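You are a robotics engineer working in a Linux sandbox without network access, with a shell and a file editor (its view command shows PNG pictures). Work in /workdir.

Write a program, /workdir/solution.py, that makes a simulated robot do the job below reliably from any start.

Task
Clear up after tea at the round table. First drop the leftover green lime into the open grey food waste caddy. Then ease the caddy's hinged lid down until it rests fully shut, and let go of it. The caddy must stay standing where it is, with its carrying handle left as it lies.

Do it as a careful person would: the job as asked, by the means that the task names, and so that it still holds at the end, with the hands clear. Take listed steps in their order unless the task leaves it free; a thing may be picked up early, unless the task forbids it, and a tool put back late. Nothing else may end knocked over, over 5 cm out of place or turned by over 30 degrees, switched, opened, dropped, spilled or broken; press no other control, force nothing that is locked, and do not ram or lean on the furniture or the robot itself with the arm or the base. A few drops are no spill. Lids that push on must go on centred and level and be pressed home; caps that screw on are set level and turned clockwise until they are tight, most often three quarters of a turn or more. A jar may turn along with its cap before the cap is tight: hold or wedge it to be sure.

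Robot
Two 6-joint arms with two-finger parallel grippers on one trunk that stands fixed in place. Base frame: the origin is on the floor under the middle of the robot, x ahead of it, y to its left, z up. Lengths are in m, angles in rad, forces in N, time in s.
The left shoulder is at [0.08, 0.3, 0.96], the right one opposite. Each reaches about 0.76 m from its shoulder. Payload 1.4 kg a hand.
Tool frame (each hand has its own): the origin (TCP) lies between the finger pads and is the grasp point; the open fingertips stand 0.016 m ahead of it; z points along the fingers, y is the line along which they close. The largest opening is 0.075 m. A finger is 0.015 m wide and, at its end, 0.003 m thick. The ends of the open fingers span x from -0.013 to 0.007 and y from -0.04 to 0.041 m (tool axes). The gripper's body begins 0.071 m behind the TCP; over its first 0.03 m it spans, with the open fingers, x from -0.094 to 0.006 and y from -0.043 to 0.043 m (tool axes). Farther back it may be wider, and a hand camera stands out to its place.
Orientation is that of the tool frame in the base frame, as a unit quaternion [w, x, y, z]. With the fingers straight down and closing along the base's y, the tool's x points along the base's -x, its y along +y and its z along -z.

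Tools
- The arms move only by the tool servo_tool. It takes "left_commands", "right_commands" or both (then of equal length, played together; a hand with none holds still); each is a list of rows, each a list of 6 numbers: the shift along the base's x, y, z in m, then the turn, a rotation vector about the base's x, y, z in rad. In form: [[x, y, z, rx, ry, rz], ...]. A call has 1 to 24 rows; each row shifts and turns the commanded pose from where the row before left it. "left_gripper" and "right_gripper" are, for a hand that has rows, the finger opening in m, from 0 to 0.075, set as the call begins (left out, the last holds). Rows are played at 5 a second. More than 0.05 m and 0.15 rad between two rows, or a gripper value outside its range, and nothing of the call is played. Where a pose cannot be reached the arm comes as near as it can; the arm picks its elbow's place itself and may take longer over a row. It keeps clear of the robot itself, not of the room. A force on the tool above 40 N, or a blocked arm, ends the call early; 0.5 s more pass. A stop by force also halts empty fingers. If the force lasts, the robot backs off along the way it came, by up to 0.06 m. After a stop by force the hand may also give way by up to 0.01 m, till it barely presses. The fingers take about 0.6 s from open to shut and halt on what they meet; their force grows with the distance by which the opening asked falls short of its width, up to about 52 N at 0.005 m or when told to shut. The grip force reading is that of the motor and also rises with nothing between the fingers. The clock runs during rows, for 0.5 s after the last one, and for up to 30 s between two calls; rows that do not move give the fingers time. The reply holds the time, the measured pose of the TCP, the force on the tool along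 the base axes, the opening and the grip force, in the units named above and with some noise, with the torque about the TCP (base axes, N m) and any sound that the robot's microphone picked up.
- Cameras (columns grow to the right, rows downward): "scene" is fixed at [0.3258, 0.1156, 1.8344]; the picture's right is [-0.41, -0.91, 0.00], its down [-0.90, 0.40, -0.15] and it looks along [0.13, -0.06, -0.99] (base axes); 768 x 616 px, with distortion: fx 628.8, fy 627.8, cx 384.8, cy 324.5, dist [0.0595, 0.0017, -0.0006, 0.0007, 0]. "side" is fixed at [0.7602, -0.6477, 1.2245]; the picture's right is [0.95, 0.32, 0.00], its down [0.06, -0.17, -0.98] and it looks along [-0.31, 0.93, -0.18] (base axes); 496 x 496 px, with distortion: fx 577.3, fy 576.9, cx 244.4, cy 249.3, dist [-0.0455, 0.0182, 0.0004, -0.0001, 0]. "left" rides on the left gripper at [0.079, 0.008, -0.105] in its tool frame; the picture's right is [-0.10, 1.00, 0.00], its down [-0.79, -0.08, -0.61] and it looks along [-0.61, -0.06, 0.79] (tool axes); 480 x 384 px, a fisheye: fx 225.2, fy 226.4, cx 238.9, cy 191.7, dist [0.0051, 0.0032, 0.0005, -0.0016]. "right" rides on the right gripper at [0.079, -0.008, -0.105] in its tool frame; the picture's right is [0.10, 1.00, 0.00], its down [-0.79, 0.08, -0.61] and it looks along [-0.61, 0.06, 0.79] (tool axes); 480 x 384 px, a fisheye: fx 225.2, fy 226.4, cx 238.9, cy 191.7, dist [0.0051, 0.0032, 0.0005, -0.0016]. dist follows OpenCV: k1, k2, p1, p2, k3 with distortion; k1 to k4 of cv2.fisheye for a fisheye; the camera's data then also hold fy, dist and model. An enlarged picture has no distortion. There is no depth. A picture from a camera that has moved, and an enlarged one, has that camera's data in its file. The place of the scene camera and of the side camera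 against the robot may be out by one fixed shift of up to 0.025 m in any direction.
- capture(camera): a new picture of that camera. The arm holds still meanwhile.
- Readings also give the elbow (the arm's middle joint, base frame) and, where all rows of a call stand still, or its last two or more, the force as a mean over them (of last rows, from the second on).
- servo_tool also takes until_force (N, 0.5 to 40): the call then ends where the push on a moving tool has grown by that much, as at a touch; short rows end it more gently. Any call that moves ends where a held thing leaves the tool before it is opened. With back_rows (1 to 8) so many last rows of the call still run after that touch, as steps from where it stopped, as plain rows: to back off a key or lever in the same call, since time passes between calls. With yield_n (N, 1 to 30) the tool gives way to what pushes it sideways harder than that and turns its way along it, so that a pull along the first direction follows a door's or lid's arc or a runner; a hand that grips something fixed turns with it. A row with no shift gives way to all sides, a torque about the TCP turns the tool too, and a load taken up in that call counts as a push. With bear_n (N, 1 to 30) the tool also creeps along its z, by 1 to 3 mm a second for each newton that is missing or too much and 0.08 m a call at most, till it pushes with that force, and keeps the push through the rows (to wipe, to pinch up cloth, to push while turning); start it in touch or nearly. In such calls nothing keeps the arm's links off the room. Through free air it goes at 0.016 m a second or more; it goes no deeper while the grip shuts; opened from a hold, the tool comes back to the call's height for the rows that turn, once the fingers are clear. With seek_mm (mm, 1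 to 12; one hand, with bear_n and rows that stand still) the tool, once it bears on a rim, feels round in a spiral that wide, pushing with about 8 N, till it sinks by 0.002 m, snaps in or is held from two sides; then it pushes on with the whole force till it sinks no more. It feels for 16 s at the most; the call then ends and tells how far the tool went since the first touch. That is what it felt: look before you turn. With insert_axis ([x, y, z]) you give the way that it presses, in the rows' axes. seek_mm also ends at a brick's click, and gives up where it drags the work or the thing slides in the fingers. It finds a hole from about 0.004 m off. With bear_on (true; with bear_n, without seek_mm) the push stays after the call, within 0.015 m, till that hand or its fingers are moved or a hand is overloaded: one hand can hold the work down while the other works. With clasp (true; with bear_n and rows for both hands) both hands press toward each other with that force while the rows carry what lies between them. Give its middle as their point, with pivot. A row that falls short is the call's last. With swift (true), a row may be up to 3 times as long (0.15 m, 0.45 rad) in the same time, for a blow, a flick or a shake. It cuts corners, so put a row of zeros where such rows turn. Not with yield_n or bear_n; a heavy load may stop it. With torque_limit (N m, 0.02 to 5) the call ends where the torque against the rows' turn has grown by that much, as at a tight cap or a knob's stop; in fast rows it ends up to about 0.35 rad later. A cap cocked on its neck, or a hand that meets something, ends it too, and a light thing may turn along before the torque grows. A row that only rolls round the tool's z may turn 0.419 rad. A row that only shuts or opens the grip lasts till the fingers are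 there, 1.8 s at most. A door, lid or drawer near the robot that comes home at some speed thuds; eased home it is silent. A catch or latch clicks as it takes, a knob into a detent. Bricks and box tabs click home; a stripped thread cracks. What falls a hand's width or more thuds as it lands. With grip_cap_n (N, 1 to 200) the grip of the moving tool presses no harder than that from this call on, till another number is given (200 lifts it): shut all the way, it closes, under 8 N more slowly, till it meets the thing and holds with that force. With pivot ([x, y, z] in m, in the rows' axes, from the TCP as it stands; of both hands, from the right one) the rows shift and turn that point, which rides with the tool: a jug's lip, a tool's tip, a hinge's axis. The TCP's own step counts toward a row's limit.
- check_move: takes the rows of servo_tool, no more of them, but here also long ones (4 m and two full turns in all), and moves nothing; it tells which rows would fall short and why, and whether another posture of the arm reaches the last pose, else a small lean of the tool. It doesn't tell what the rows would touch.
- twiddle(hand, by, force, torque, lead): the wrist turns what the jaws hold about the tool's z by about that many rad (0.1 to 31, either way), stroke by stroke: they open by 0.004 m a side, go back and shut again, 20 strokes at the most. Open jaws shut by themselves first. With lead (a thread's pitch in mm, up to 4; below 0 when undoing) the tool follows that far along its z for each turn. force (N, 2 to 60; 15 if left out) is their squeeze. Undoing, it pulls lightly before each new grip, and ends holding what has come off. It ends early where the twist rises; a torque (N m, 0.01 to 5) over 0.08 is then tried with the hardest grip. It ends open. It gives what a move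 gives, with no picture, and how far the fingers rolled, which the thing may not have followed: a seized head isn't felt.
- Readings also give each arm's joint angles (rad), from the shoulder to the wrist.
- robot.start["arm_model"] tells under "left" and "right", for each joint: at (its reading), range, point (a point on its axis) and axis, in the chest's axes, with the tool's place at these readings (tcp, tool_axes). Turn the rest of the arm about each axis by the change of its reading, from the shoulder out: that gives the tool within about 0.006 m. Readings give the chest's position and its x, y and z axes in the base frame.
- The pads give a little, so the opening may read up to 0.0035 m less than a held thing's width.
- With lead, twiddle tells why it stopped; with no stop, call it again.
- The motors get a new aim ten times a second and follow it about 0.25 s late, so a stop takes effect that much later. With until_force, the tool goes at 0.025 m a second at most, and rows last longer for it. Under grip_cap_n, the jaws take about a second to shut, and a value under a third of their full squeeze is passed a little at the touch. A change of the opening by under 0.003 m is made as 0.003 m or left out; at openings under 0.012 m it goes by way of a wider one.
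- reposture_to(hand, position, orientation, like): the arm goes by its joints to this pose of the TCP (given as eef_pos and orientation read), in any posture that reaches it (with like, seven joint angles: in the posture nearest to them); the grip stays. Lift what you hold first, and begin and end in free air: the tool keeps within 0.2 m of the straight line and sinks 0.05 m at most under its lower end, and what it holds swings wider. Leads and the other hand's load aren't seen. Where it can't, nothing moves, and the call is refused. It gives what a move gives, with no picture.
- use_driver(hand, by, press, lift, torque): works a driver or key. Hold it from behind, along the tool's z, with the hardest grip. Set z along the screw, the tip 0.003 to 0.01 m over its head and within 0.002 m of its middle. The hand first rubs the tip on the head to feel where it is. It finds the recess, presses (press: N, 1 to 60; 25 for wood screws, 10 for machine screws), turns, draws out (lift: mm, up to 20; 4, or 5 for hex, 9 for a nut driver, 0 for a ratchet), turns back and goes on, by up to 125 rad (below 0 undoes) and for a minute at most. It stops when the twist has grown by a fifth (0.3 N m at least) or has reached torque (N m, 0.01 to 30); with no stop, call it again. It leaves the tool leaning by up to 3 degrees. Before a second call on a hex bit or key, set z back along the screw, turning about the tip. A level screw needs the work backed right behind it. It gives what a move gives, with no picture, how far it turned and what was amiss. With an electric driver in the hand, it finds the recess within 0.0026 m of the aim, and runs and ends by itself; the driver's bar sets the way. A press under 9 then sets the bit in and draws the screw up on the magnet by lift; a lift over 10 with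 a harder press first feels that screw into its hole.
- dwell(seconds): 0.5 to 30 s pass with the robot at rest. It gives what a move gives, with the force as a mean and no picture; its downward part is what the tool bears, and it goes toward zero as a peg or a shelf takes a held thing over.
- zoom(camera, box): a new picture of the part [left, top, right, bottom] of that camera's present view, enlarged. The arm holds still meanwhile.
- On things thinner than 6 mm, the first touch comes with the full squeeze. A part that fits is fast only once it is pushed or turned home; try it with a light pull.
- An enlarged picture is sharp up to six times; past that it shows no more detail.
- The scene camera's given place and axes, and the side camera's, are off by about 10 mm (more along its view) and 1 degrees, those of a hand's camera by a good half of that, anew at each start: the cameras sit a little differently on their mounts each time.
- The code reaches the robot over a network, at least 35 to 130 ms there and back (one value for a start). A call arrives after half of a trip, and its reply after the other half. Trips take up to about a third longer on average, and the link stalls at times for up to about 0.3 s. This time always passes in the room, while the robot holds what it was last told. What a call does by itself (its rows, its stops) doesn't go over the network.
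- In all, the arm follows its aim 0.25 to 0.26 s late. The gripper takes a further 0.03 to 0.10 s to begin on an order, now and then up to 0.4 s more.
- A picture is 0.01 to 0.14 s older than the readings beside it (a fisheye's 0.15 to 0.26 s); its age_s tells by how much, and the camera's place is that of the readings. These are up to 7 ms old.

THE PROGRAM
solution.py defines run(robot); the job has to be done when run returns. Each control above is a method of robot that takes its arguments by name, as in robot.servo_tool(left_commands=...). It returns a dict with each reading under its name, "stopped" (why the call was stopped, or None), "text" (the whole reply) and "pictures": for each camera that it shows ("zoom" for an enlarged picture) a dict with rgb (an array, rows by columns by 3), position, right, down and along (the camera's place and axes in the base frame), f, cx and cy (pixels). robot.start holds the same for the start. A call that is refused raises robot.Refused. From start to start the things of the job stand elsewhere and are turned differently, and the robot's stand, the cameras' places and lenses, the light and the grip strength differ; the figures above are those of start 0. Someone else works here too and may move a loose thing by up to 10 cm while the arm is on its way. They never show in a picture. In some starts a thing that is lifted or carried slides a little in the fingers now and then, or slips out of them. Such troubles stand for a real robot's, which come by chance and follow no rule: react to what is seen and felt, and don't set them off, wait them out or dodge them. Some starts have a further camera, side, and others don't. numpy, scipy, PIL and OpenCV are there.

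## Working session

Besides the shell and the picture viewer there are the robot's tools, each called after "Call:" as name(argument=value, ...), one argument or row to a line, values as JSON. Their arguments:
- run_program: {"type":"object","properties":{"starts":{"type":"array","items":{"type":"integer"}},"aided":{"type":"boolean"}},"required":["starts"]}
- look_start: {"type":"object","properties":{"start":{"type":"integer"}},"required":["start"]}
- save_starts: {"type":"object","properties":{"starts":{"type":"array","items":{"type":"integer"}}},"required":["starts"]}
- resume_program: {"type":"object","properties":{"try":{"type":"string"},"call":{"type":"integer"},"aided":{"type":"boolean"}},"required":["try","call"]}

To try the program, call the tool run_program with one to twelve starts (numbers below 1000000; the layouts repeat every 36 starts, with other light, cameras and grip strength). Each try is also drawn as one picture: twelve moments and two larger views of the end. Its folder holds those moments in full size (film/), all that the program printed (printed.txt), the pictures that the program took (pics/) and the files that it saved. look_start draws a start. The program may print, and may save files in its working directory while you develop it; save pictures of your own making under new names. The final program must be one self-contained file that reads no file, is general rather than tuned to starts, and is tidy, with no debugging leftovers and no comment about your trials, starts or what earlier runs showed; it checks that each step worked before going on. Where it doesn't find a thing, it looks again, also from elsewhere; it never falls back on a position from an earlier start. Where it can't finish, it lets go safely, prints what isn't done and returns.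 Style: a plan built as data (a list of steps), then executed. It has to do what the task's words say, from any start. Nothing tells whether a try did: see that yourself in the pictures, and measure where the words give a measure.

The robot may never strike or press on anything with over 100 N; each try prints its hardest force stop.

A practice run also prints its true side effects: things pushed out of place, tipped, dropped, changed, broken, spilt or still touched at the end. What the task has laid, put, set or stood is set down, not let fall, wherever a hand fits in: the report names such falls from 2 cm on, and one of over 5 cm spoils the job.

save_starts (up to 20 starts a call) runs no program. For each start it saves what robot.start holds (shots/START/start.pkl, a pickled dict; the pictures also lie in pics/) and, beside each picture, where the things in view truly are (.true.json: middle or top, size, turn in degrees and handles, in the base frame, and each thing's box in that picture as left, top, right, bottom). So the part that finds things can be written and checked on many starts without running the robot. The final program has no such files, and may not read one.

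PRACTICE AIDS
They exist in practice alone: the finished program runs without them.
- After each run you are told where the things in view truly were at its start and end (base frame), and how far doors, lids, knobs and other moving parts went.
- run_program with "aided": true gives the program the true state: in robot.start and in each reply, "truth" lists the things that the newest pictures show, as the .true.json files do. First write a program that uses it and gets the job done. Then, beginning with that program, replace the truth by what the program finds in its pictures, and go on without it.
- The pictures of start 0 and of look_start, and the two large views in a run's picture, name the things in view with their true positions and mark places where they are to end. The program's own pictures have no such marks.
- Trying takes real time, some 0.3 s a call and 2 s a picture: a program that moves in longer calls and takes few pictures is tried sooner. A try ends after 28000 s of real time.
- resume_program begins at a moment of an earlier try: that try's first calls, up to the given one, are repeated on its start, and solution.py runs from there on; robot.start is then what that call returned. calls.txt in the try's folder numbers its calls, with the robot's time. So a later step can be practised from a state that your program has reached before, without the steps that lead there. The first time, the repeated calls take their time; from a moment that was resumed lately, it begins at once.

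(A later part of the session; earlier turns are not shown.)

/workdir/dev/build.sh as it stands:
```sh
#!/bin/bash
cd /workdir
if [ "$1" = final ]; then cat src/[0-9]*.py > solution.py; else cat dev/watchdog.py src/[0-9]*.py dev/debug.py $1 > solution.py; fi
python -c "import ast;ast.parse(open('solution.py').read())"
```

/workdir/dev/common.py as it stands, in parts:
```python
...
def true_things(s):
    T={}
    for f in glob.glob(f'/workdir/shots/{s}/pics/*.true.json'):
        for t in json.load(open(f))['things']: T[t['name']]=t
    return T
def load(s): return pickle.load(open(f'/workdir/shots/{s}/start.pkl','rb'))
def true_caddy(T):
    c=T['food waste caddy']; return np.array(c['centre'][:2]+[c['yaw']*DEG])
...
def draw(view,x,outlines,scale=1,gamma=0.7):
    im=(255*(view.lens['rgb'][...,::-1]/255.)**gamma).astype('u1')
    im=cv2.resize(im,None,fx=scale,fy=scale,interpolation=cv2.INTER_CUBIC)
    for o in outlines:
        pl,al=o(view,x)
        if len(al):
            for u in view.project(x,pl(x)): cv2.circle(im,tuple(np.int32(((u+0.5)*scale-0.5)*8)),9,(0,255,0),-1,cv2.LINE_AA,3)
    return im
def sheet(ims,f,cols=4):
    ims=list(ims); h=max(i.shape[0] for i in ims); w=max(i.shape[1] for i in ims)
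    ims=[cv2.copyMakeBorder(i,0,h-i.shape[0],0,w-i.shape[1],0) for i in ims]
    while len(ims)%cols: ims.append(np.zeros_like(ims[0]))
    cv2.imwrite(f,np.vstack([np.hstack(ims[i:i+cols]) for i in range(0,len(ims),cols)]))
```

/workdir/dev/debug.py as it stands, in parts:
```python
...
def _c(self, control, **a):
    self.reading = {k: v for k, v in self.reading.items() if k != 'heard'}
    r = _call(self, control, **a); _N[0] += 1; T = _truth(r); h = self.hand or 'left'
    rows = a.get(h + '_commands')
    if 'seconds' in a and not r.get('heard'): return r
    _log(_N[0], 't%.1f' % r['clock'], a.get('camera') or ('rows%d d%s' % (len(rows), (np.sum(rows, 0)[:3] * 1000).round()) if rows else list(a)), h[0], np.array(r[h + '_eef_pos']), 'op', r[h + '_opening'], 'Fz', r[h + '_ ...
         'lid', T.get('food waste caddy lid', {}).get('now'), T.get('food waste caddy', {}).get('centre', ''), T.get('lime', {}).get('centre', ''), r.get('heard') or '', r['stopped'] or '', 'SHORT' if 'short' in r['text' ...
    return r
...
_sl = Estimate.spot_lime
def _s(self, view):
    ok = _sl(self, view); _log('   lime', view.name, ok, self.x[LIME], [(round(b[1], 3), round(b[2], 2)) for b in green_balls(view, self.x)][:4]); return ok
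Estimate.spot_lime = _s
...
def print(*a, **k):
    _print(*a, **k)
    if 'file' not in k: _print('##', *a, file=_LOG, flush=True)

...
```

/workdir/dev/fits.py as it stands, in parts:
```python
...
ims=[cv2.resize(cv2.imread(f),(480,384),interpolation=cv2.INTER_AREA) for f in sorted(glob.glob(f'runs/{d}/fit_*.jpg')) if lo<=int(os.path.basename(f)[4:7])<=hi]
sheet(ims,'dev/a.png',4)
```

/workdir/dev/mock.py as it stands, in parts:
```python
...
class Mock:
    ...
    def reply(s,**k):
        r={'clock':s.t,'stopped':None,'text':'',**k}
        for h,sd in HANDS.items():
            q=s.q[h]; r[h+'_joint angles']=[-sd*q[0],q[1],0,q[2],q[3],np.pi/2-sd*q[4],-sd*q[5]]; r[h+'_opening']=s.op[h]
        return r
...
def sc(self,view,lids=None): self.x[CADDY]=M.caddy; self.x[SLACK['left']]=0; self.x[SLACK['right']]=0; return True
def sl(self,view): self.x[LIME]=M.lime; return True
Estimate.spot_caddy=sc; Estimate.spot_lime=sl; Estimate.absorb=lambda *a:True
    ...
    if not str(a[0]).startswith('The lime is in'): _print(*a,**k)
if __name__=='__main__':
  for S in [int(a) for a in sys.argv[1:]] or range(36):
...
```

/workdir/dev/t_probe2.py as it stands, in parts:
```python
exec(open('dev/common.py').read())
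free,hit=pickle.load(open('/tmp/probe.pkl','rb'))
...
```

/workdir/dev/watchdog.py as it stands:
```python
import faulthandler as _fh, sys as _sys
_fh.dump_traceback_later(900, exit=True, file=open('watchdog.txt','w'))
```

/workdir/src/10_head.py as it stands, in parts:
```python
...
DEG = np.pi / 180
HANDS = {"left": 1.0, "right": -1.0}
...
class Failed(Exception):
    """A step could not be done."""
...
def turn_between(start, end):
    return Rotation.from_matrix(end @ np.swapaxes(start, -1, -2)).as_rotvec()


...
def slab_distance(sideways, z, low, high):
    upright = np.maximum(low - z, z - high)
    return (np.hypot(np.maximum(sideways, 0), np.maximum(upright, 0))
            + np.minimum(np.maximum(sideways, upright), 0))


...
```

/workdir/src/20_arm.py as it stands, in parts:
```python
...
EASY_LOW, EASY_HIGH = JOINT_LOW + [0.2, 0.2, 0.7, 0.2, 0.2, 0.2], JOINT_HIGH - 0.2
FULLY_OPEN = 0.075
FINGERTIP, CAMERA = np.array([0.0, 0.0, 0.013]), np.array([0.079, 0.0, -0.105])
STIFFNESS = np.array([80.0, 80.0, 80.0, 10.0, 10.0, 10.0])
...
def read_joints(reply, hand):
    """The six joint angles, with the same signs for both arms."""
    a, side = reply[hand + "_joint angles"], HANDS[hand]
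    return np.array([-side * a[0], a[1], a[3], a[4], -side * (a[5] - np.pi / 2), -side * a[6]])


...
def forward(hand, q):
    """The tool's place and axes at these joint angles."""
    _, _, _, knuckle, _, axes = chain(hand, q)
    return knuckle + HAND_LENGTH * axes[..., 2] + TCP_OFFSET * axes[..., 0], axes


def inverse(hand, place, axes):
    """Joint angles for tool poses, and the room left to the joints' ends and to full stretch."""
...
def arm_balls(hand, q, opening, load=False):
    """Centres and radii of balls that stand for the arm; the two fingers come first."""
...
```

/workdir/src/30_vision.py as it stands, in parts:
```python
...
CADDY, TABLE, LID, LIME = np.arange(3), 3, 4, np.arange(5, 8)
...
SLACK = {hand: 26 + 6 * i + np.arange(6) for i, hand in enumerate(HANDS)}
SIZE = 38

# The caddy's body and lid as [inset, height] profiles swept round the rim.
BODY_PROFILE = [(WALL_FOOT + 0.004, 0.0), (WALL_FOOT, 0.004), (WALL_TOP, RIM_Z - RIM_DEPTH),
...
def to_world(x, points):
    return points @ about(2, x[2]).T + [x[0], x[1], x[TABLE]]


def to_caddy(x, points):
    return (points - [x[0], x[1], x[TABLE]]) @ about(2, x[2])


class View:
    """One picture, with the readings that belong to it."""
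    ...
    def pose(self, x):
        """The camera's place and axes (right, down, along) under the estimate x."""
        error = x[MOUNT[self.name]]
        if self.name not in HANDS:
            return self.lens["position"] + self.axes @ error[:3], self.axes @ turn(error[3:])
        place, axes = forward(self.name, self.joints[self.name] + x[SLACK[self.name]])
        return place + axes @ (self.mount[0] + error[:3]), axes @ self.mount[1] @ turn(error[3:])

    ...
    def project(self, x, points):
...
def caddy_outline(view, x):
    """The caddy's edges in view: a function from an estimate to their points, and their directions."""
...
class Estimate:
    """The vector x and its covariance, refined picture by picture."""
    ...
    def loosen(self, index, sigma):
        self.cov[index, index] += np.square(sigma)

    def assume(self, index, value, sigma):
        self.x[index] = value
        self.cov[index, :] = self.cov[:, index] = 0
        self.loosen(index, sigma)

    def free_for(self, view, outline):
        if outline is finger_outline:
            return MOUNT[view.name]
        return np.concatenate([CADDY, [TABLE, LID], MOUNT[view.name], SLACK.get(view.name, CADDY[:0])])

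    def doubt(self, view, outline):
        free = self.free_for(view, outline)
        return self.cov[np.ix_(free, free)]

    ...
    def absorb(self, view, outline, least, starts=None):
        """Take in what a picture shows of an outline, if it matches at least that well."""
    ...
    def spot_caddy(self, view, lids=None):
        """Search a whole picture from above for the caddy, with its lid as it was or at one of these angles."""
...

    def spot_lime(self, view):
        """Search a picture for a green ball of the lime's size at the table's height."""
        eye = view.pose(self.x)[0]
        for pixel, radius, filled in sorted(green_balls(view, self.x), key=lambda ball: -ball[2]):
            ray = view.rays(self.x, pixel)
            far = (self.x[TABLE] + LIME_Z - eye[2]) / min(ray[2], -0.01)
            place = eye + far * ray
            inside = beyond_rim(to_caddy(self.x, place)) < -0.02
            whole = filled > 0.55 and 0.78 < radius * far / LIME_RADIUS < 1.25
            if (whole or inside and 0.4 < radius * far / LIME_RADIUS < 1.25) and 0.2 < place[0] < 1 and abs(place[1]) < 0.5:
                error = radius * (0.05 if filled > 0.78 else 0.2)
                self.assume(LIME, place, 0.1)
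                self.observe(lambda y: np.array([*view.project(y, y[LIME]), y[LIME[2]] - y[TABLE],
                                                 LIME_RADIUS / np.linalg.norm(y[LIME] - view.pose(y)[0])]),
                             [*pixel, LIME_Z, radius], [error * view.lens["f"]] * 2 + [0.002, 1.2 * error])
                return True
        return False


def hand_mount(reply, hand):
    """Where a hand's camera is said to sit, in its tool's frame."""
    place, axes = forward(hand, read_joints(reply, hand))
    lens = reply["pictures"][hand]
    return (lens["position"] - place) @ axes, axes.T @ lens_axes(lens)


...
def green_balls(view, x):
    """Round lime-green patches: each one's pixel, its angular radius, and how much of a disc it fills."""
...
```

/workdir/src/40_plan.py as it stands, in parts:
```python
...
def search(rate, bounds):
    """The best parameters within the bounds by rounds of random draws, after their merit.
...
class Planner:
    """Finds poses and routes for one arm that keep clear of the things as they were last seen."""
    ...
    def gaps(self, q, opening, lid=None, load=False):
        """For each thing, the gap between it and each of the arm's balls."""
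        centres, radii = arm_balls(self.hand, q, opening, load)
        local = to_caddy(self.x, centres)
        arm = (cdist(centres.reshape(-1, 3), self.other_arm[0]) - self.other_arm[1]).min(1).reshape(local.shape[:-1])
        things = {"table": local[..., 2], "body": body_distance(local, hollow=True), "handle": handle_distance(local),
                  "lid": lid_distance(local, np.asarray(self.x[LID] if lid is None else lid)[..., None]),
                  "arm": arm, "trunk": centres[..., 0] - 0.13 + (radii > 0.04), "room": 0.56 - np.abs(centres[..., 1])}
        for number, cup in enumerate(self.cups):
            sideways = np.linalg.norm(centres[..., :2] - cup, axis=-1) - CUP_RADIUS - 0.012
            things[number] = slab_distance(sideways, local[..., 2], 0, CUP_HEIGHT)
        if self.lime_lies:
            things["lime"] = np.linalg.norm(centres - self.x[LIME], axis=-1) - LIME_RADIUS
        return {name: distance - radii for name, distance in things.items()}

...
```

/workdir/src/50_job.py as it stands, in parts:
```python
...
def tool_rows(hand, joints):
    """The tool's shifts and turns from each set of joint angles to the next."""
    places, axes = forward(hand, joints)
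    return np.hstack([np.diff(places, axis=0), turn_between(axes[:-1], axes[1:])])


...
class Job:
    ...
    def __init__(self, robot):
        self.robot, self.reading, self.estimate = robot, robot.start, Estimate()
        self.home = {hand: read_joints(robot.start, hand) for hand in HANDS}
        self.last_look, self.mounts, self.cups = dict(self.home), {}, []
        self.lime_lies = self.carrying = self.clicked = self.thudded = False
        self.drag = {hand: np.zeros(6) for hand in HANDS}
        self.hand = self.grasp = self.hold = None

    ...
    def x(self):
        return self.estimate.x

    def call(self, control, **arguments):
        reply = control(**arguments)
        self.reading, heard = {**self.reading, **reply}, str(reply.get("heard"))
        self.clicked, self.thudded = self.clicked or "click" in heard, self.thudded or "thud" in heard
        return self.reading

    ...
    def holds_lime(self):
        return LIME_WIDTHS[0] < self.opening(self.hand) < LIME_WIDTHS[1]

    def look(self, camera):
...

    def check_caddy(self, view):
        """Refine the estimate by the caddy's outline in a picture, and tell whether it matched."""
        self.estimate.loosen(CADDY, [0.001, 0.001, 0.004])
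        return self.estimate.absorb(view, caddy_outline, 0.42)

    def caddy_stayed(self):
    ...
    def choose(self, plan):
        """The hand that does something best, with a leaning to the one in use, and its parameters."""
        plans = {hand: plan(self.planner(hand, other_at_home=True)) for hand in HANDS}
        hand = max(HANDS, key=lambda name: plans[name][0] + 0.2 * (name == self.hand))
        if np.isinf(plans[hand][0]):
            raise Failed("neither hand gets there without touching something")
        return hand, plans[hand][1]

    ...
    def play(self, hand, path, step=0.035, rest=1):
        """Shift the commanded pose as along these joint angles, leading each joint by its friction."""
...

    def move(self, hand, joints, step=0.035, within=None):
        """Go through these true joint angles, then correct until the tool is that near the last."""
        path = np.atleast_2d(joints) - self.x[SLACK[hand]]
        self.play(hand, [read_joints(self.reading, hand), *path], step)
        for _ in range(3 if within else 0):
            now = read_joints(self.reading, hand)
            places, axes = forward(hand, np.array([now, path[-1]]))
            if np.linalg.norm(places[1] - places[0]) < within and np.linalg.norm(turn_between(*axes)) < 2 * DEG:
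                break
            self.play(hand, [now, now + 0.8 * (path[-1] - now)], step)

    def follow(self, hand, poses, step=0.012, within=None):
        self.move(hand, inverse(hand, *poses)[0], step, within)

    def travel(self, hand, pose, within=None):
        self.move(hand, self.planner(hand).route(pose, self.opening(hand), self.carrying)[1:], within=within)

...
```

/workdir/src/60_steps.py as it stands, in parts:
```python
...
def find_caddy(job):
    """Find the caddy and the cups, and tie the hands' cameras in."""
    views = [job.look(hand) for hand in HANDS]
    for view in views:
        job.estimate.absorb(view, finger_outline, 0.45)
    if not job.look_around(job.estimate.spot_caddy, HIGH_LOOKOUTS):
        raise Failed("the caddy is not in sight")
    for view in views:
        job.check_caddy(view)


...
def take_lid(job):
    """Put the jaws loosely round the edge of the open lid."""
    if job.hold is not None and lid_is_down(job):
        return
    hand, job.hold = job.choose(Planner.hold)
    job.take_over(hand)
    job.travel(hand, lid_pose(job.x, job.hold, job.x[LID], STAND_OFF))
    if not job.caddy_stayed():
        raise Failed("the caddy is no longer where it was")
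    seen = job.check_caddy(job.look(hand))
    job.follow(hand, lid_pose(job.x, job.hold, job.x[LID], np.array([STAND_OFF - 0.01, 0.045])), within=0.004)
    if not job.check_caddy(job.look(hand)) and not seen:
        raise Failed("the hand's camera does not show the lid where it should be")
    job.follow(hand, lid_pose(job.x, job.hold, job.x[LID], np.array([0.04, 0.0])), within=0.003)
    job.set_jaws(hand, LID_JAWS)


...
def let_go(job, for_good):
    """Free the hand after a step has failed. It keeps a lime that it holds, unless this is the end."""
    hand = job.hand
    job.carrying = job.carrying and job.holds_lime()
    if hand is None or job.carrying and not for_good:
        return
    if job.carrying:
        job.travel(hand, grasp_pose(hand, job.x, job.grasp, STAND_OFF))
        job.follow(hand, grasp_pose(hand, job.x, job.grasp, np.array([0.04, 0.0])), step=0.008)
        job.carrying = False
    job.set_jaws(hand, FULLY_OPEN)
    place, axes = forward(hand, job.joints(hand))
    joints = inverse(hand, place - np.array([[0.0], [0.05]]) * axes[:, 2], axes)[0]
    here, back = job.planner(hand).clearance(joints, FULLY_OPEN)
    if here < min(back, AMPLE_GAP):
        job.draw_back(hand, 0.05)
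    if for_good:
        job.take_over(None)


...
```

```bash
cd /workdir && cat > dev/t_hand.py <<'EOF'
exec(open('dev/common.py').read())
from multiprocessing import Pool
_bf=Estimate.best_fit; last=[0]
def bf(self,*a,**k):
    r=_bf(self,*a,**k); last[0]=r; return r
Estimate.best_fit=bf
def one(s):
    d=load(s); T=true_things(s); E=Estimate(); v=View('scene',d); out=[]
    V={h:View(h,d,hand_mount(d,h)) for h in HANDS}
    for h in HANDS: E.absorb(V[h],finger_outline,0.45)
    E.spot_caddy(v); tx=E.x.copy(); tx[:3]=true_caddy(T); tx[TABLE]=0.725
    for h in HANDS:
        w=V[h]; F=copy.deepcopy(E); n=len(caddy_outline(w,F.x)[1]); F.absorb(w,caddy_outline,0.0); m=last[0][2]
        L=to_world(F.x,to_caddy(tx,np.array(T['lime']['centre'])+[0,0,0.003])); u=w.project(F.x,L)
        b=[np.linalg.norm(p-u)*np.linalg.norm(L-w.pose(F.x)[0])/225*1000 for p,r,f in green_balls(w,F.x) if f>0.7]
        ch=(F.x-E.x)[E.free_for(w,caddy_outline)]; chi=ch@np.linalg.inv(E.doubt(w,caddy_outline))@ch
        out.append((s,h,n,m,chi,min(b) if b else -1,cv2.putText(draw(w,F.x,[caddy_outline],1,0.6),'%d%s %.2f n%d'%(s,h[0],m,n),(5,25),0,0.8,(255,255,0),2)))
    return out
if __name__=='__main__':
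    R=sum(Pool(2).map(one,range(36)),[]); R.sort(key=lambda r:r[3])
    print(' | '.join('%d%s n%d %.2f chi%.0f L%.0f'%(r[0],r[1][0],*r[2:6]) for r in R))
    sheet([r[6] for r in R if r[3]>0.3][:16],'dev/a.png',4)
EOF
OMP_NUM_THREADS=1 timeout 500 python dev/t_hand.py
```

```text
18l n98 0.41 chi8 L53 | 16r n58 0.44 chi2 L-1 | 10l n85 0.44 chi1 L14 | 17l n70 0.44 chi2 L22 | 26r n85 0.44 chi2 L-1 | 0r n112 0.45 chi4 L-1 | 11l n104 0.45 chi2 L4 | 18r n94 0.48 chi2 L12 | 5l n113 0.49 chi5 L36 | 26l n125 0.52 chi1 L-1 | 14l n67 0.52 chi2 L4 | 24l n150 0.53 chi2 L12 | 32r n25 0.54 chi4 L-1 | 0l n81 0.54 chi1 L9 | 6l n92 0.57 chi5 L2 | 9l n103 0.59 chi2 L11 | 13l n113 0.59 chi4 L1 | 28l n90 0.60 chi1 L10 | 27l n126 0.60 chi2 L7 | 30l n100 0.61 chi6 L3 | 30r n98 0.61 chi5 L-1 | 3r n142 0.61 chi4 L-1 | 16l n110 0.61 chi2 L-1 | 34l n135 0.62 chi2 L9 | 3l n72 0.62 chi0 L9 | 33l n122 0.62 chi4 L9 | 24r n117 0.62 chi8 L-1 | 11r n153 0.62 chi4 L-1 | 15r n123 0.64 chi12 L-1 | 15l n101 0.64 chi6 L6 | 29r n131 0.64 chi3 L-1 | 23l n117 0.64 chi4 L2 | 1l n118 0.65 chi5 L4 | 2r n111 0.65 chi5 L8 | 21r n107 0.65 chi10 L6 | 25r n110 0.65 chi3 L11 | 6r n126 0.65 chi1 L-1 | 12r n137 0.65 chi3 L-1 | 21l n103 0.66 chi1 L2 | 17r n125 0.66 chi3 L-1 | 27r n122 0.67 chi6 L9 | 33r n130 0.67 chi6 L3 | 25l n68 0.67 chi2 L20 | 2l n125 0.67 chi1 L4 | 8r n119 0.67 chi2 L-1 | 9r n177 0.67 chi3 L-1 | 19r n163 0.68 chi4 L4 | 7l n142 0.68 chi3 L1 | 23r n123 0.69 chi4 L-1 | 1r n104 0.69 chi15 L-1 | 35r n119 0.69 chi5 L-1 | 28r n115 0.69 chi1 L3 | 8l n119 0.70 chi2 L8 | 19l n95 0.70 chi2 L0 | 34r n162 0.71 chi2 L3 | 5r n155 0.71 chi4 L-1 | 35l n125 0.71 chi6 L2 | 10r n141 0.71 chi5 L-1 | 31r n110 0.71 chi4 L-1 | 22r n68 0.72 chi4 L4 | 22l n117 0.72 chi2 L2 | 13r n128 0.73 chi1 L-1 | 20r n111 0.74 chi4 L-1 | 4r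 n147 0.74 chi2 L6 | 12l n96 0.76 chi2 L10 | 7r n130 0.76 chi3 L-1 | 32l n50 0.76 chi0 L8 | 4l n115 0.76 chi4 L3 | 14r n128 0.77 chi2 L-1 | 31l n108 0.78 chi4 L3 | 20l n159 0.79 chi6 L3 | 29l n56 0.83 chi0 L5
```

View /workdir/dev/a.png

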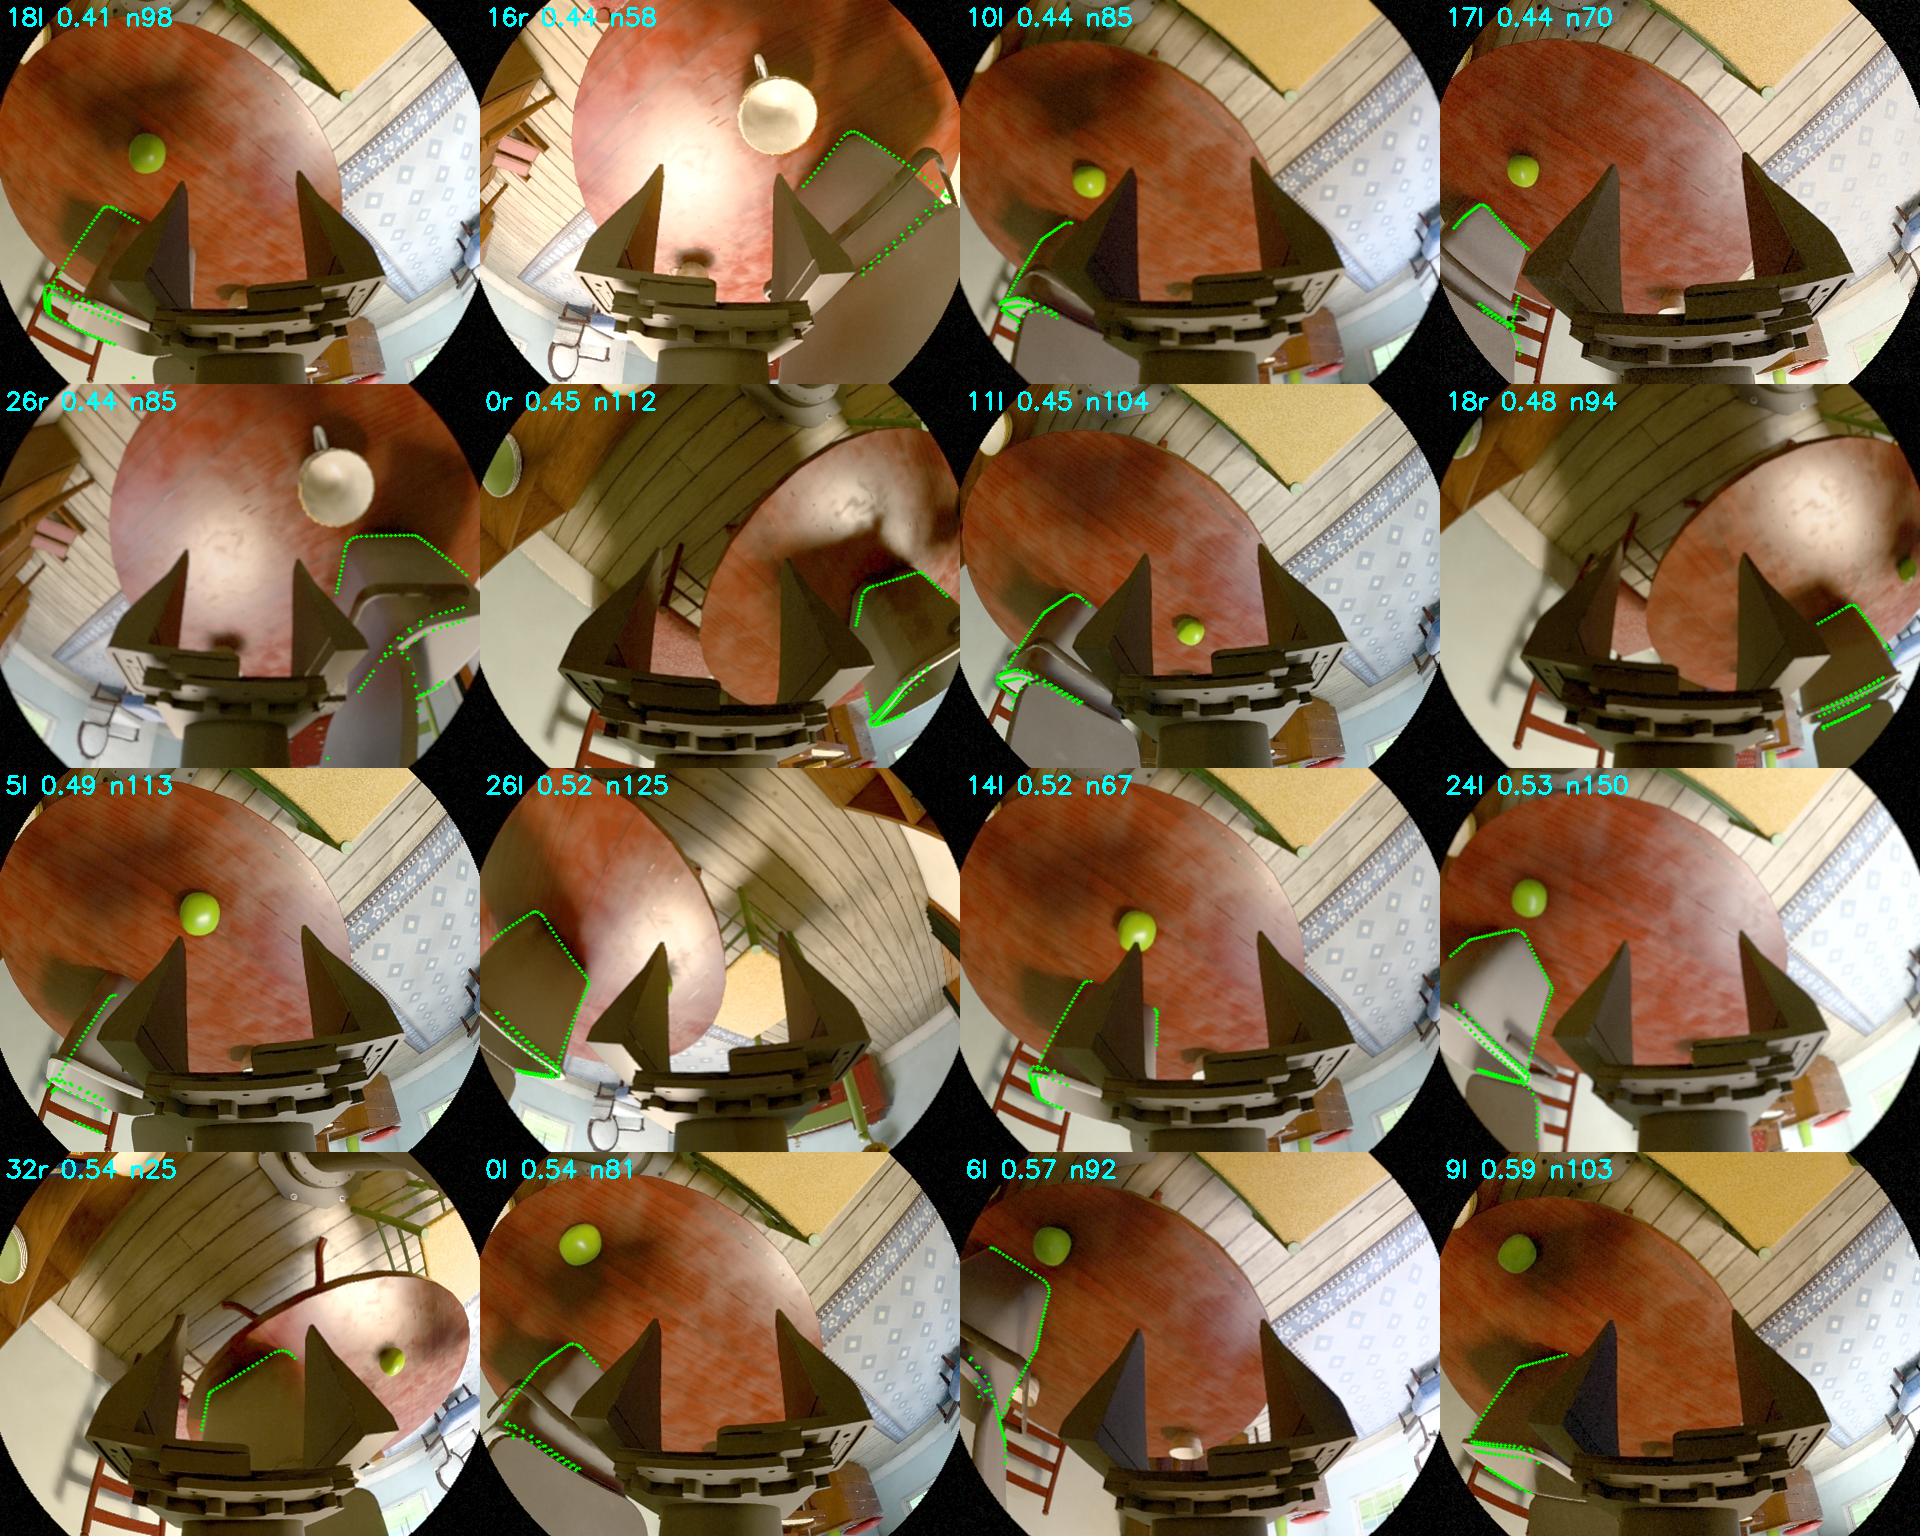

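```bash
cd /workdir && python - <<'EOF'
import re
def sub(f, a, b):
    s = open(f).read(); assert s.count(a) == 1, (f, a, s.count(a)); open(f, 'w').write(s.replace(a, b))
V, P, J, S, A = ['src/%s.py' % n for n in ('30_vision', '40_plan', '50_job', '60_steps', '20_arm')]
sub(V, '''    def spot_lime(self, view):
        """Search a picture for a green ball of the lime's size at the table's height."""
''', '''    def check_caddy(self, view, least=0.42):
        """Take in the caddy's outline from a hand's picture. A weak match is first searched more widely."""
        self.loosen(CADDY, [0.001, 0.001, 0.004])
        if self.absorb(view, caddy_outline, GOOD_MATCH):
            return True
        wide = copy.deepcopy(self)
        wide.loosen(SLACK[view.name], 1.2 * DEG)
        if wide.absorb(view, caddy_outline, GOOD_MATCH + 0.05):
            self.x, self.cov = wide.x, wide.cov
            return True
        return least < GOOD_MATCH and self.absorb(view, caddy_outline, least)

    def spot_lime(self, view, unmoved=False):
        """Search a picture for a green ball of the lime's size at the table's height.

        Where the lime is known not to have moved since it was last seen, it corrects the hand's place.
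        """
''')
sub(V, '''                error = radius * (0.05 if filled > 0.78 else 0.2)
                self.assume(LIME, place, 0.1)
''', '''                error, apart = radius * (0.05 if filled > 0.78 else 0.2), np.linalg.norm(place - self.x[LIME])
                if unmoved and apart < 0.08:
                    self.loosen(LIME, 0.002)
                    self.loosen(SLACK[view.name], 0.4 * apart)
                else:
                    self.assume(LIME, place, 0.1)
''')
sub(V, "SIZE = 38\n", "SIZE = 38\nGOOD_MATCH = 0.55\n")
sub(J, '''    def check_caddy(self, view):
        """Refine the estimate by the caddy's outline in a picture, and tell whether it matched."""
        self.estimate.loosen(CADDY, [0.001, 0.001, 0.004])
        return self.estimate.absorb(view, caddy_outline, 0.42)
''', '''    def check_caddy(self, hand):
        """Refine the estimate by the caddy in a new picture of this hand's, and tell whether it matched."""
        return self.estimate.check_caddy(self.look(hand))

    def tie_in(self, view):
        """Correct a hand's place by the lime, where both its camera and the overhead one show that."""
        if self.estimate.spot_lime(self.look("scene")):
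            self.estimate.spot_lime(view, unmoved=True)
''')
sub(S, '''    for view in views:
        job.check_caddy(view)
''', '''    for view in views:
        job.tie_in(view)
    for view in views:
        job.estimate.check_caddy(view, least=GOOD_MATCH)
''')
sub(S, '''    job.check_caddy(view)
    return job.estimate.spot_lime''', '''    job.tie_in(view)
    job.estimate.check_caddy(view)
    return job.estimate.spot_lime''')
s = open(S).read().replace("job.check_caddy(job.look(hand))", "job.check_caddy(hand)"); open(S, 'w').write(s)
sub(P, '''                  "arm": arm, "trunk": centres[..., 0] - 0.13 + (radii > 0.04), "room": 0.56 - np.abs(centres[..., 1])}
''', '''                  "arm": arm, "plate": slab_distance(centres[..., 0] - PLATE_FRONT, centres[..., 2], 0, PLATE_TOP),
                  "trunk": centres[..., 0] - 0.13 + (radii > 0.04), "room": 0.56 - np.abs(centres[..., 1])}
''')
sub(A, "FULLY_OPEN = 0.075\n", "PLATE_FRONT, PLATE_TOP = 0.175, 0.865\nFULLY_OPEN = 0.075\n")
sub(J, '''    def move(self, hand, joints, step=0.035, within=None):
        """Go through these true joint angles, then correct until the tool is that near the last."""
        path = np.atleast_2d(joints) - self.x[SLACK[hand]]
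        self.play(hand, [read_joints(self.reading, hand), *path], step)
        for _ in range(3 if within else 0):
            now = read_joints(self.reading, hand)
            places, axes = forward(hand, np.array([now, path[-1]]))
            if np.linalg.norm(places[1] - places[0]) < within and np.linalg.norm(turn_between(*axes)) < 2 * DEG:
                break
            self.play(hand, [now, now + 0.8 * (path[-1] - now)], step)

    def follow(self, hand, poses, step=0.012, within=None):
        self.move(hand, inverse(hand, *poses)[0], step, within)

    def travel(self, hand, pose, within=None):
''', '''    def miss(self, hand, joints):
        """How far the tool is from its pose at these read joint angles; a turn counts as a shift."""
        row = tool_rows(hand, np.array([read_joints(self.reading, hand), joints]))[0]
        return max(np.linalg.norm(row[:3]), 0.1 * np.linalg.norm(row[3:]))

    def move(self, hand, joints, step=0.035, within=0.02):
        """Go through these true joint angles, then correct until the tool is about that near the last."""
        path = np.atleast_2d(joints) - self.x[SLACK[hand]]
        self.play(hand, [read_joints(self.reading, hand), *path], step)
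        for _ in range(3):
            if not within < self.miss(hand, path[-1]) < 0.035:
                break
            now = read_joints(self.reading, hand)
            self.play(hand, [now, now + 0.8 * (path[-1] - now)], step)
        if self.miss(hand, path[-1]) > within + 0.01:
            raise Failed(f"the {hand} arm did not get where it was sent")

    def follow(self, hand, poses, step=0.012, within=0.02):
        self.move(hand, inverse(hand, *poses)[0], step, within)

    def travel(self, hand, pose, within=0.02):
''')
sub(J, '''        self.lime_lies = self.carrying = self.clicked = self.thudded = False
''', '''        self.lime_lies = self.carrying = self.clicked = False
        self.mishaps = dict.fromkeys(HANDS, 0)
''')
sub(J, '''        self.reading, heard = {**self.reading, **reply}, str(reply.get("heard"))
        self.clicked, self.thudded = self.clicked or "click" in heard, self.thudded or "thud" in heard
''', '''        self.reading = {**self.reading, **reply}
        self.clicked = self.clicked or "click" in str(reply.get("heard"))
''')
sub(J, '''plans[name][0] + 0.2 * (name == self.hand))''', '''plans[name][0] + 0.2 * (name == self.hand) - 0.15 * self.mishaps[name])''')
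sub(J, '''"""The hand that does something best, with a leaning to the one in use, and its parameters."""''', '''"""The hand that does something best, and its parameters. The one in use is preferred, till it fails."""''')
sub(S, '''    hand = job.hand
    job.carrying = job.carrying and job.holds_lime()
    if hand is None or job.carrying and not for_good:
        return
''', '''    hand = job.hand
    if hand is None:
        return
    job.mishaps[hand] += 1
    job.carrying = job.carrying and job.holds_lime()
    if job.carrying and not for_good:
        return
''')
sub('dev/debug.py', '''def _s(self, view):
    ok = _sl(self, view);''', '''def _s(self, view, **k):
    ok = _sl(self, view, **k);''')
sub('dev/debug.py', """'SHORT' if 'short' in r['text'] else ''""", """'SHORT ' + r['text'].split('as the arm can')[-1][:130].replace('\\n', ' ') if 'short' in r['text'] else ''""")
sub('dev/mock.py', "def sl(self,view):", "def sl(self,view,**k):")
EOF
cat > dev/t_probe3.py <<'EOF'
exec(open('dev/common.py').read())
import re
D=json.load(open('runs/014_start6/probe.json')); d=load(6); x=Estimate().x; out={}
for h,q0,q1,t in D:
    Q=np.linspace(q0,q1,25); m=re.search(r'\(row (\d+): ([^;]*); short by ([\d.]+) m',t)
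    if not m: continue
    o=[n for n in HANDS if n!=h][0]; P=Planner(h,Q[0],x,[],arm_balls(o,read_joints(d,o),0.075),False)
    g=P.gaps(Q[int(m[1])-1],0.075); out.setdefault(m[2],[]).append(min(g[k].min() for k in ('arm','plate','trunk')))
for k,v in out.items(): print(k,(np.sort(v)[::-1][:10]*1000).round())
EOF
python dev/t_probe3.py; sed -i 's/    for h in HANDS:\n        w=V/XX/' dev/t_hand.py; python - <<'EOF'
s=open('/workdir/dev/t_hand.py').read()
s=s.replace("tx[TABLE]=0.725\n","tx[TABLE]=0.725\n    for h in HANDS:\n        if E.spot_lime(v): E.spot_lime(V[h],unmoved=True)\n")
s=s.replace("for r in R))","for r in R[:24]))")
open('/workdir/dev/t_hand.py','w').write(s)
EOF
OMP_NUM_THREADS=1 timeout 500 python dev/t_hand.py
```

```text
the arm would meet the robot's body [ 9.  7.  6.  5.  4.  4.  2.  1.  1. -0.]
the arm would meet the other arm [ 33.  25.   4.   3.  -1.  -1.  -4.  -5.  -9. -12.]
16r n58 0.43 chi2 L-1 | 26r n85 0.44 chi2 L-1 | 0r n108 0.45 chi7 L-1 | 10l n101 0.48 chi1 L3 | 17l n73 0.50 chi1 L4 | 26l n125 0.52 chi1 L-1 | 3l n73 0.52 chi1 L2 | 32r n33 0.52 chi0 L-1 | 9l n103 0.53 chi2 L2 | 14l n96 0.53 chi0 L0 | 34l n152 0.53 chi0 L2 | 18l n103 0.54 chi3 L2 | 30l n104 0.55 chi4 L4 | 1r n110 0.56 chi12 L-1 | 27l n121 0.59 chi6 L3 | 6l n86 0.59 chi1 L1 | 0l n78 0.59 chi1 L1 | 11r n152 0.59 chi4 L-1 | 18r n91 0.60 chi6 L3 | 3r n142 0.60 chi2 L-1 | 11l n118 0.60 chi2 L1 | 33l n157 0.60 chi4 L0 | 13l n123 0.61 chi1 L1 | 30r n99 0.61 chi3 L-1
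```

```bash
cd /workdir && dev/build.sh && (OMP_NUM_THREADS=1 timeout 500 python dev/mock.py $(seq 0 17) > /tmp/m1.txt 2>&1 & OMP_NUM_THREADS=1 timeout 500 python dev/mock.py $(seq 18 35) > /tmp/m2.txt 2>&1; wait); cat /tmp/m1.txt /tmp/m2.txt | uniq | cut -c1-170
```

```text
0 t75 calls 33 pics 24 room 0.25 cpu 8 L1.1/1.19 R0.8/1.14 r0.7/0.88 r0.6/1.09 r0.4/1.11 rest3.3 r1.0/0.99 r0.5/1.00
1 t85 calls 41 pics 24 room 0.29 cpu 7 L0.4/0.98 R0.4/0.98 r0.7/0.99 r0.4/0.99 r1.0/1.15 rest3.9 r1.0/0.99 r0.4/1.01
2 t74 calls 29 pics 24 room 0.27 cpu 8 L0.4/0.98 R0.4/0.98 r0.6/0.88 r0.4/0.97 r0.4/0.96 l0.4/1.08 rest3.5 l0.9/0.96 r0.4/0.99 r0.4/1.00
3 t88 calls 42 pics 24 room 0.29 cpu 10 L1.0/1.24 R1.0/1.17 l0.5/0.89 l1.3/1.15 l0.9/1.25 r0.7/1.13 rest3.2 r0.8/0.99 r0.4/1.00
4 t78 calls 37 pics 24 room 0.24 cpu 7 L0.6/0.98 R0.4/0.98 r0.7/0.90 r0.4/0.99 r0.6/1.13 rest3.1 r0.9/0.99 r0.5/1.01
5 t72 calls 33 pics 24 room 0.23 cpu 8 L0.4/0.97 R0.4/0.98 l0.1/0.88 l0.4/0.97 l0.5/1.09 rest3.5 l1.1/0.99 l0.5/1.00
6 t78 calls 34 pics 24 room 0.24 cpu 8 L1.0/1.18 l0.4/0.89 l1.1/1.01 l0.8/1.14 rest4.9 l0.9/0.99 l0.6/1.01
7 t81 calls 38 pics 24 room 0.25 cpu 7 L0.9/1.01 R0.5/0.97 l0.3/0.88 l0.8/0.98 l0.5/1.13 rest3.3 l0.9/0.99 l0.6/1.00
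8 t77 calls 36 pics 24 room 0.26 cpu 7 L0.5/0.98 R0.5/0.98 l0.3/0.89 l0.5/0.99 l0.7/1.15 rest3.9 l0.9/0.99 l0.6/1.00
9 t65 calls 26 pics 24 room 0.22 cpu 5 L0.4/0.98 R0.4/0.98 l0.4/0.88 l0.4/0.98 l0.8/1.12 rest4.2 l0.9/0.99 l0.5/1.00
10 t87 calls 40 pics 24 room 0.25 cpu 7 L0.9/1.20 R0.8/1.02 l0.3/0.89 l0.9/1.19 l0.6/1.07 rest4.1 l0.9/1.00 r0.5/0.99 r0.5/1.00
11 t82 calls 36 pics 24 room 0.24 cpu 6 L0.9/1.22 l0.3/0.88 l0.9/1.24 l0.6/1.09 rest2.5 l0.9/1.00 r0.5/0.99 r0.5/0.99
12 t80 calls 36 pics 24 room 0.26 cpu 6 L0.4/0.99 R0.5/1.00 l0.4/0.88 l0.4/0.99 l0.6/1.05 rest4.0 l0.8/0.96 r0.3/0.99 r0.3/1.00
13 t78 calls 38 pics 24 room 0.25 cpu 10 L0.8/1.05 R0.6/0.98 r0.7/0.96 r0.5/0.98 r0.5/1.14 rest3.9 r1.0/0.99 r0.3/1.00
14 t77 calls 38 pics 24 room 0.23 cpu 9 L0.5/0.98 R0.3/0.98 l0.2/0.89 l0.5/1.00 l0.5/1.13 rest3.3 l1.0/0.99 l0.5/1.00
15 t78 calls 34 pics 24 room 0.23 cpu 12 L1.2/1.14 R0.7/0.98 l0.3/0.89 l1.2/1.02 l0.9/1.10 rest5.8 l0.9/0.99 l0.6/1.01
Could not pick up the lime: neither hand gets there without touching something.
Not done: pick up the lime; drop the lime into the caddy; see that the lime is in the caddy; take the lid by its edge; ease the lid down; press the lid home; take the han
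16 t1 calls 0 pics 23 room 9.00 cpu 3
17 t85 calls 41 pics 24 room 0.19 cpu 8 L1.1/1.03 R0.7/1.21 l0.4/0.89 l0.9/1.22 l0.9/1.21 r0.6/1.13 rest2.9 r0.7/0.99 r0.4/1.00
18 t70 calls 27 pics 24 room 0.22 cpu 7 L0.5/0.98 R0.4/0.98 l0.2/0.89 l0.6/0.98 l0.5/1.09 rest3.7 l1.2/0.99 l0.5/1.00
19 t90 calls 44 pics 24 room 0.27 cpu 7 L0.4/0.98 R0.4/0.98 r0.5/0.88 r0.4/0.98 r0.4/0.96 l0.3/1.10 rest2.5 l1.0/0.98 r0.4/0.99 r0.4/1.00
20 t70 calls 31 pics 24 room 0.26 cpu 5 L0.4/0.98 R0.4/0.98 r0.4/0.88 r0.4/0.97 r0.5/1.13 rest3.3 r0.9/0.99 r0.5/1.00
21 t75 calls 32 pics 24 room 0.25 cpu 6 L0.5/0.98 R0.4/0.99 r0.6/0.89 r0.4/0.98 r0.4/0.96 l0.3/1.11 rest3.4 l0.7/0.99 l0.6/1.00
22 t69 calls 30 pics 24 room 0.26 cpu 6 L0.4/0.99 R0.5/0.97 r0.5/0.88 r0.5/1.01 r0.4/1.13 rest3.8 r0.9/0.99 r0.5/1.00
23 t80 calls 38 pics 24 room 0.27 cpu 7 L0.9/1.16 l0.2/0.89 l0.8/1.20 l0.7/1.15 rest2.5 l0.9/0.99 l0.6/1.01
24 t78 calls 36 pics 24 room 0.27 cpu 7 L0.5/0.99 R0.6/1.00 l0.3/0.89 l0.5/0.99 l0.7/1.10 rest3.3 l0.9/0.99 l0.6/1.01
25 t78 calls 35 pics 24 room 0.26 cpu 11 L1.1/1.14 R1.3/1.25 l0.2/0.89 l1.0/1.12 l0.8/1.15 r0.7/1.13 rest3.2 r0.7/0.99 r0.4/1.01
26 t80 calls 37 pics 24 room 0.26 cpu 6 L0.4/0.99 l0.3/0.89 l0.4/0.98 l0.5/0.97 r0.7/1.10 rest2.5 r0.8/0.99 r0.5/1.01
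27 t75 calls 33 pics 24 room 0.25 cpu 11 L0.6/1.02 R0.4/0.98 r0.6/0.89 r0.4/0.98 r0.5/0.96 l0.4/1.08 rest3.5 l0.9/0.99 l0.6/1.00
28 t87 calls 41 pics 24 room 0.22 cpu 11 L0.4/0.99 R0.7/1.16 l0.8/0.94 l0.4/0.99 l0.9/1.16 r0.6/1.13 rest3.2 r0.9/0.99 r0.3/1.01
29 t79 calls 37 pics 24 room 0.26 cpu 8 L0.5/0.98 R0.5/0.99 l0.3/0.88 l0.5/0.97 l0.5/1.14 rest4.1 l1.0/0.96 r0.3/0.99 r0.3/1.00
30 t78 calls 35 pics 24 room 0.24 cpu 7 L0.8/0.99 R0.5/0.99 l0.3/0.88 l0.8/1.00 l0.6/1.15 rest3.1 l0.6/0.99 l0.6/1.00
31 t80 calls 35 pics 24 room 0.28 cpu 8 L0.8/0.97 R0.6/0.98 r0.8/0.97 r0.5/0.97 r0.4/0.96 l0.3/1.09 rest4.3 l1.1/0.96 r0.3/0.99 r0.3/1.00
32 t73 calls 35 pics 24 room 0.21 cpu 6 L0.6/1.01 R0.5/1.02 r0.7/0.94 r0.5/1.04 r0.7/1.09 rest3.5 r1.0/0.99 r0.4/1.01
33 t80 calls 35 pics 24 room 0.28 cpu 6 L0.5/0.98 R0.4/0.98 r0.5/0.90 r0.4/0.98 r0.4/0.97 l0.4/1.08 rest3.4 l0.9/0.96 r0.3/0.99 r0.3/1.00
34 t68 calls 29 pics 24 room 0.21 cpu 6 L0.3/0.98 R0.6/0.98 l0.6/0.90 l0.3/0.98 l0.7/1.15 rest3.5 l1.0/0.99 l0.5/1.00
35 t74 calls 33 pics 24 room 0.30 cpu 6 L0.5/0.98 R0.6/0.98 l0.4/0.88 l0.6/0.97 l0.5/0.96 r0.4/1.09 rest3.2 r0.8/0.99 r0.5/1.01
```

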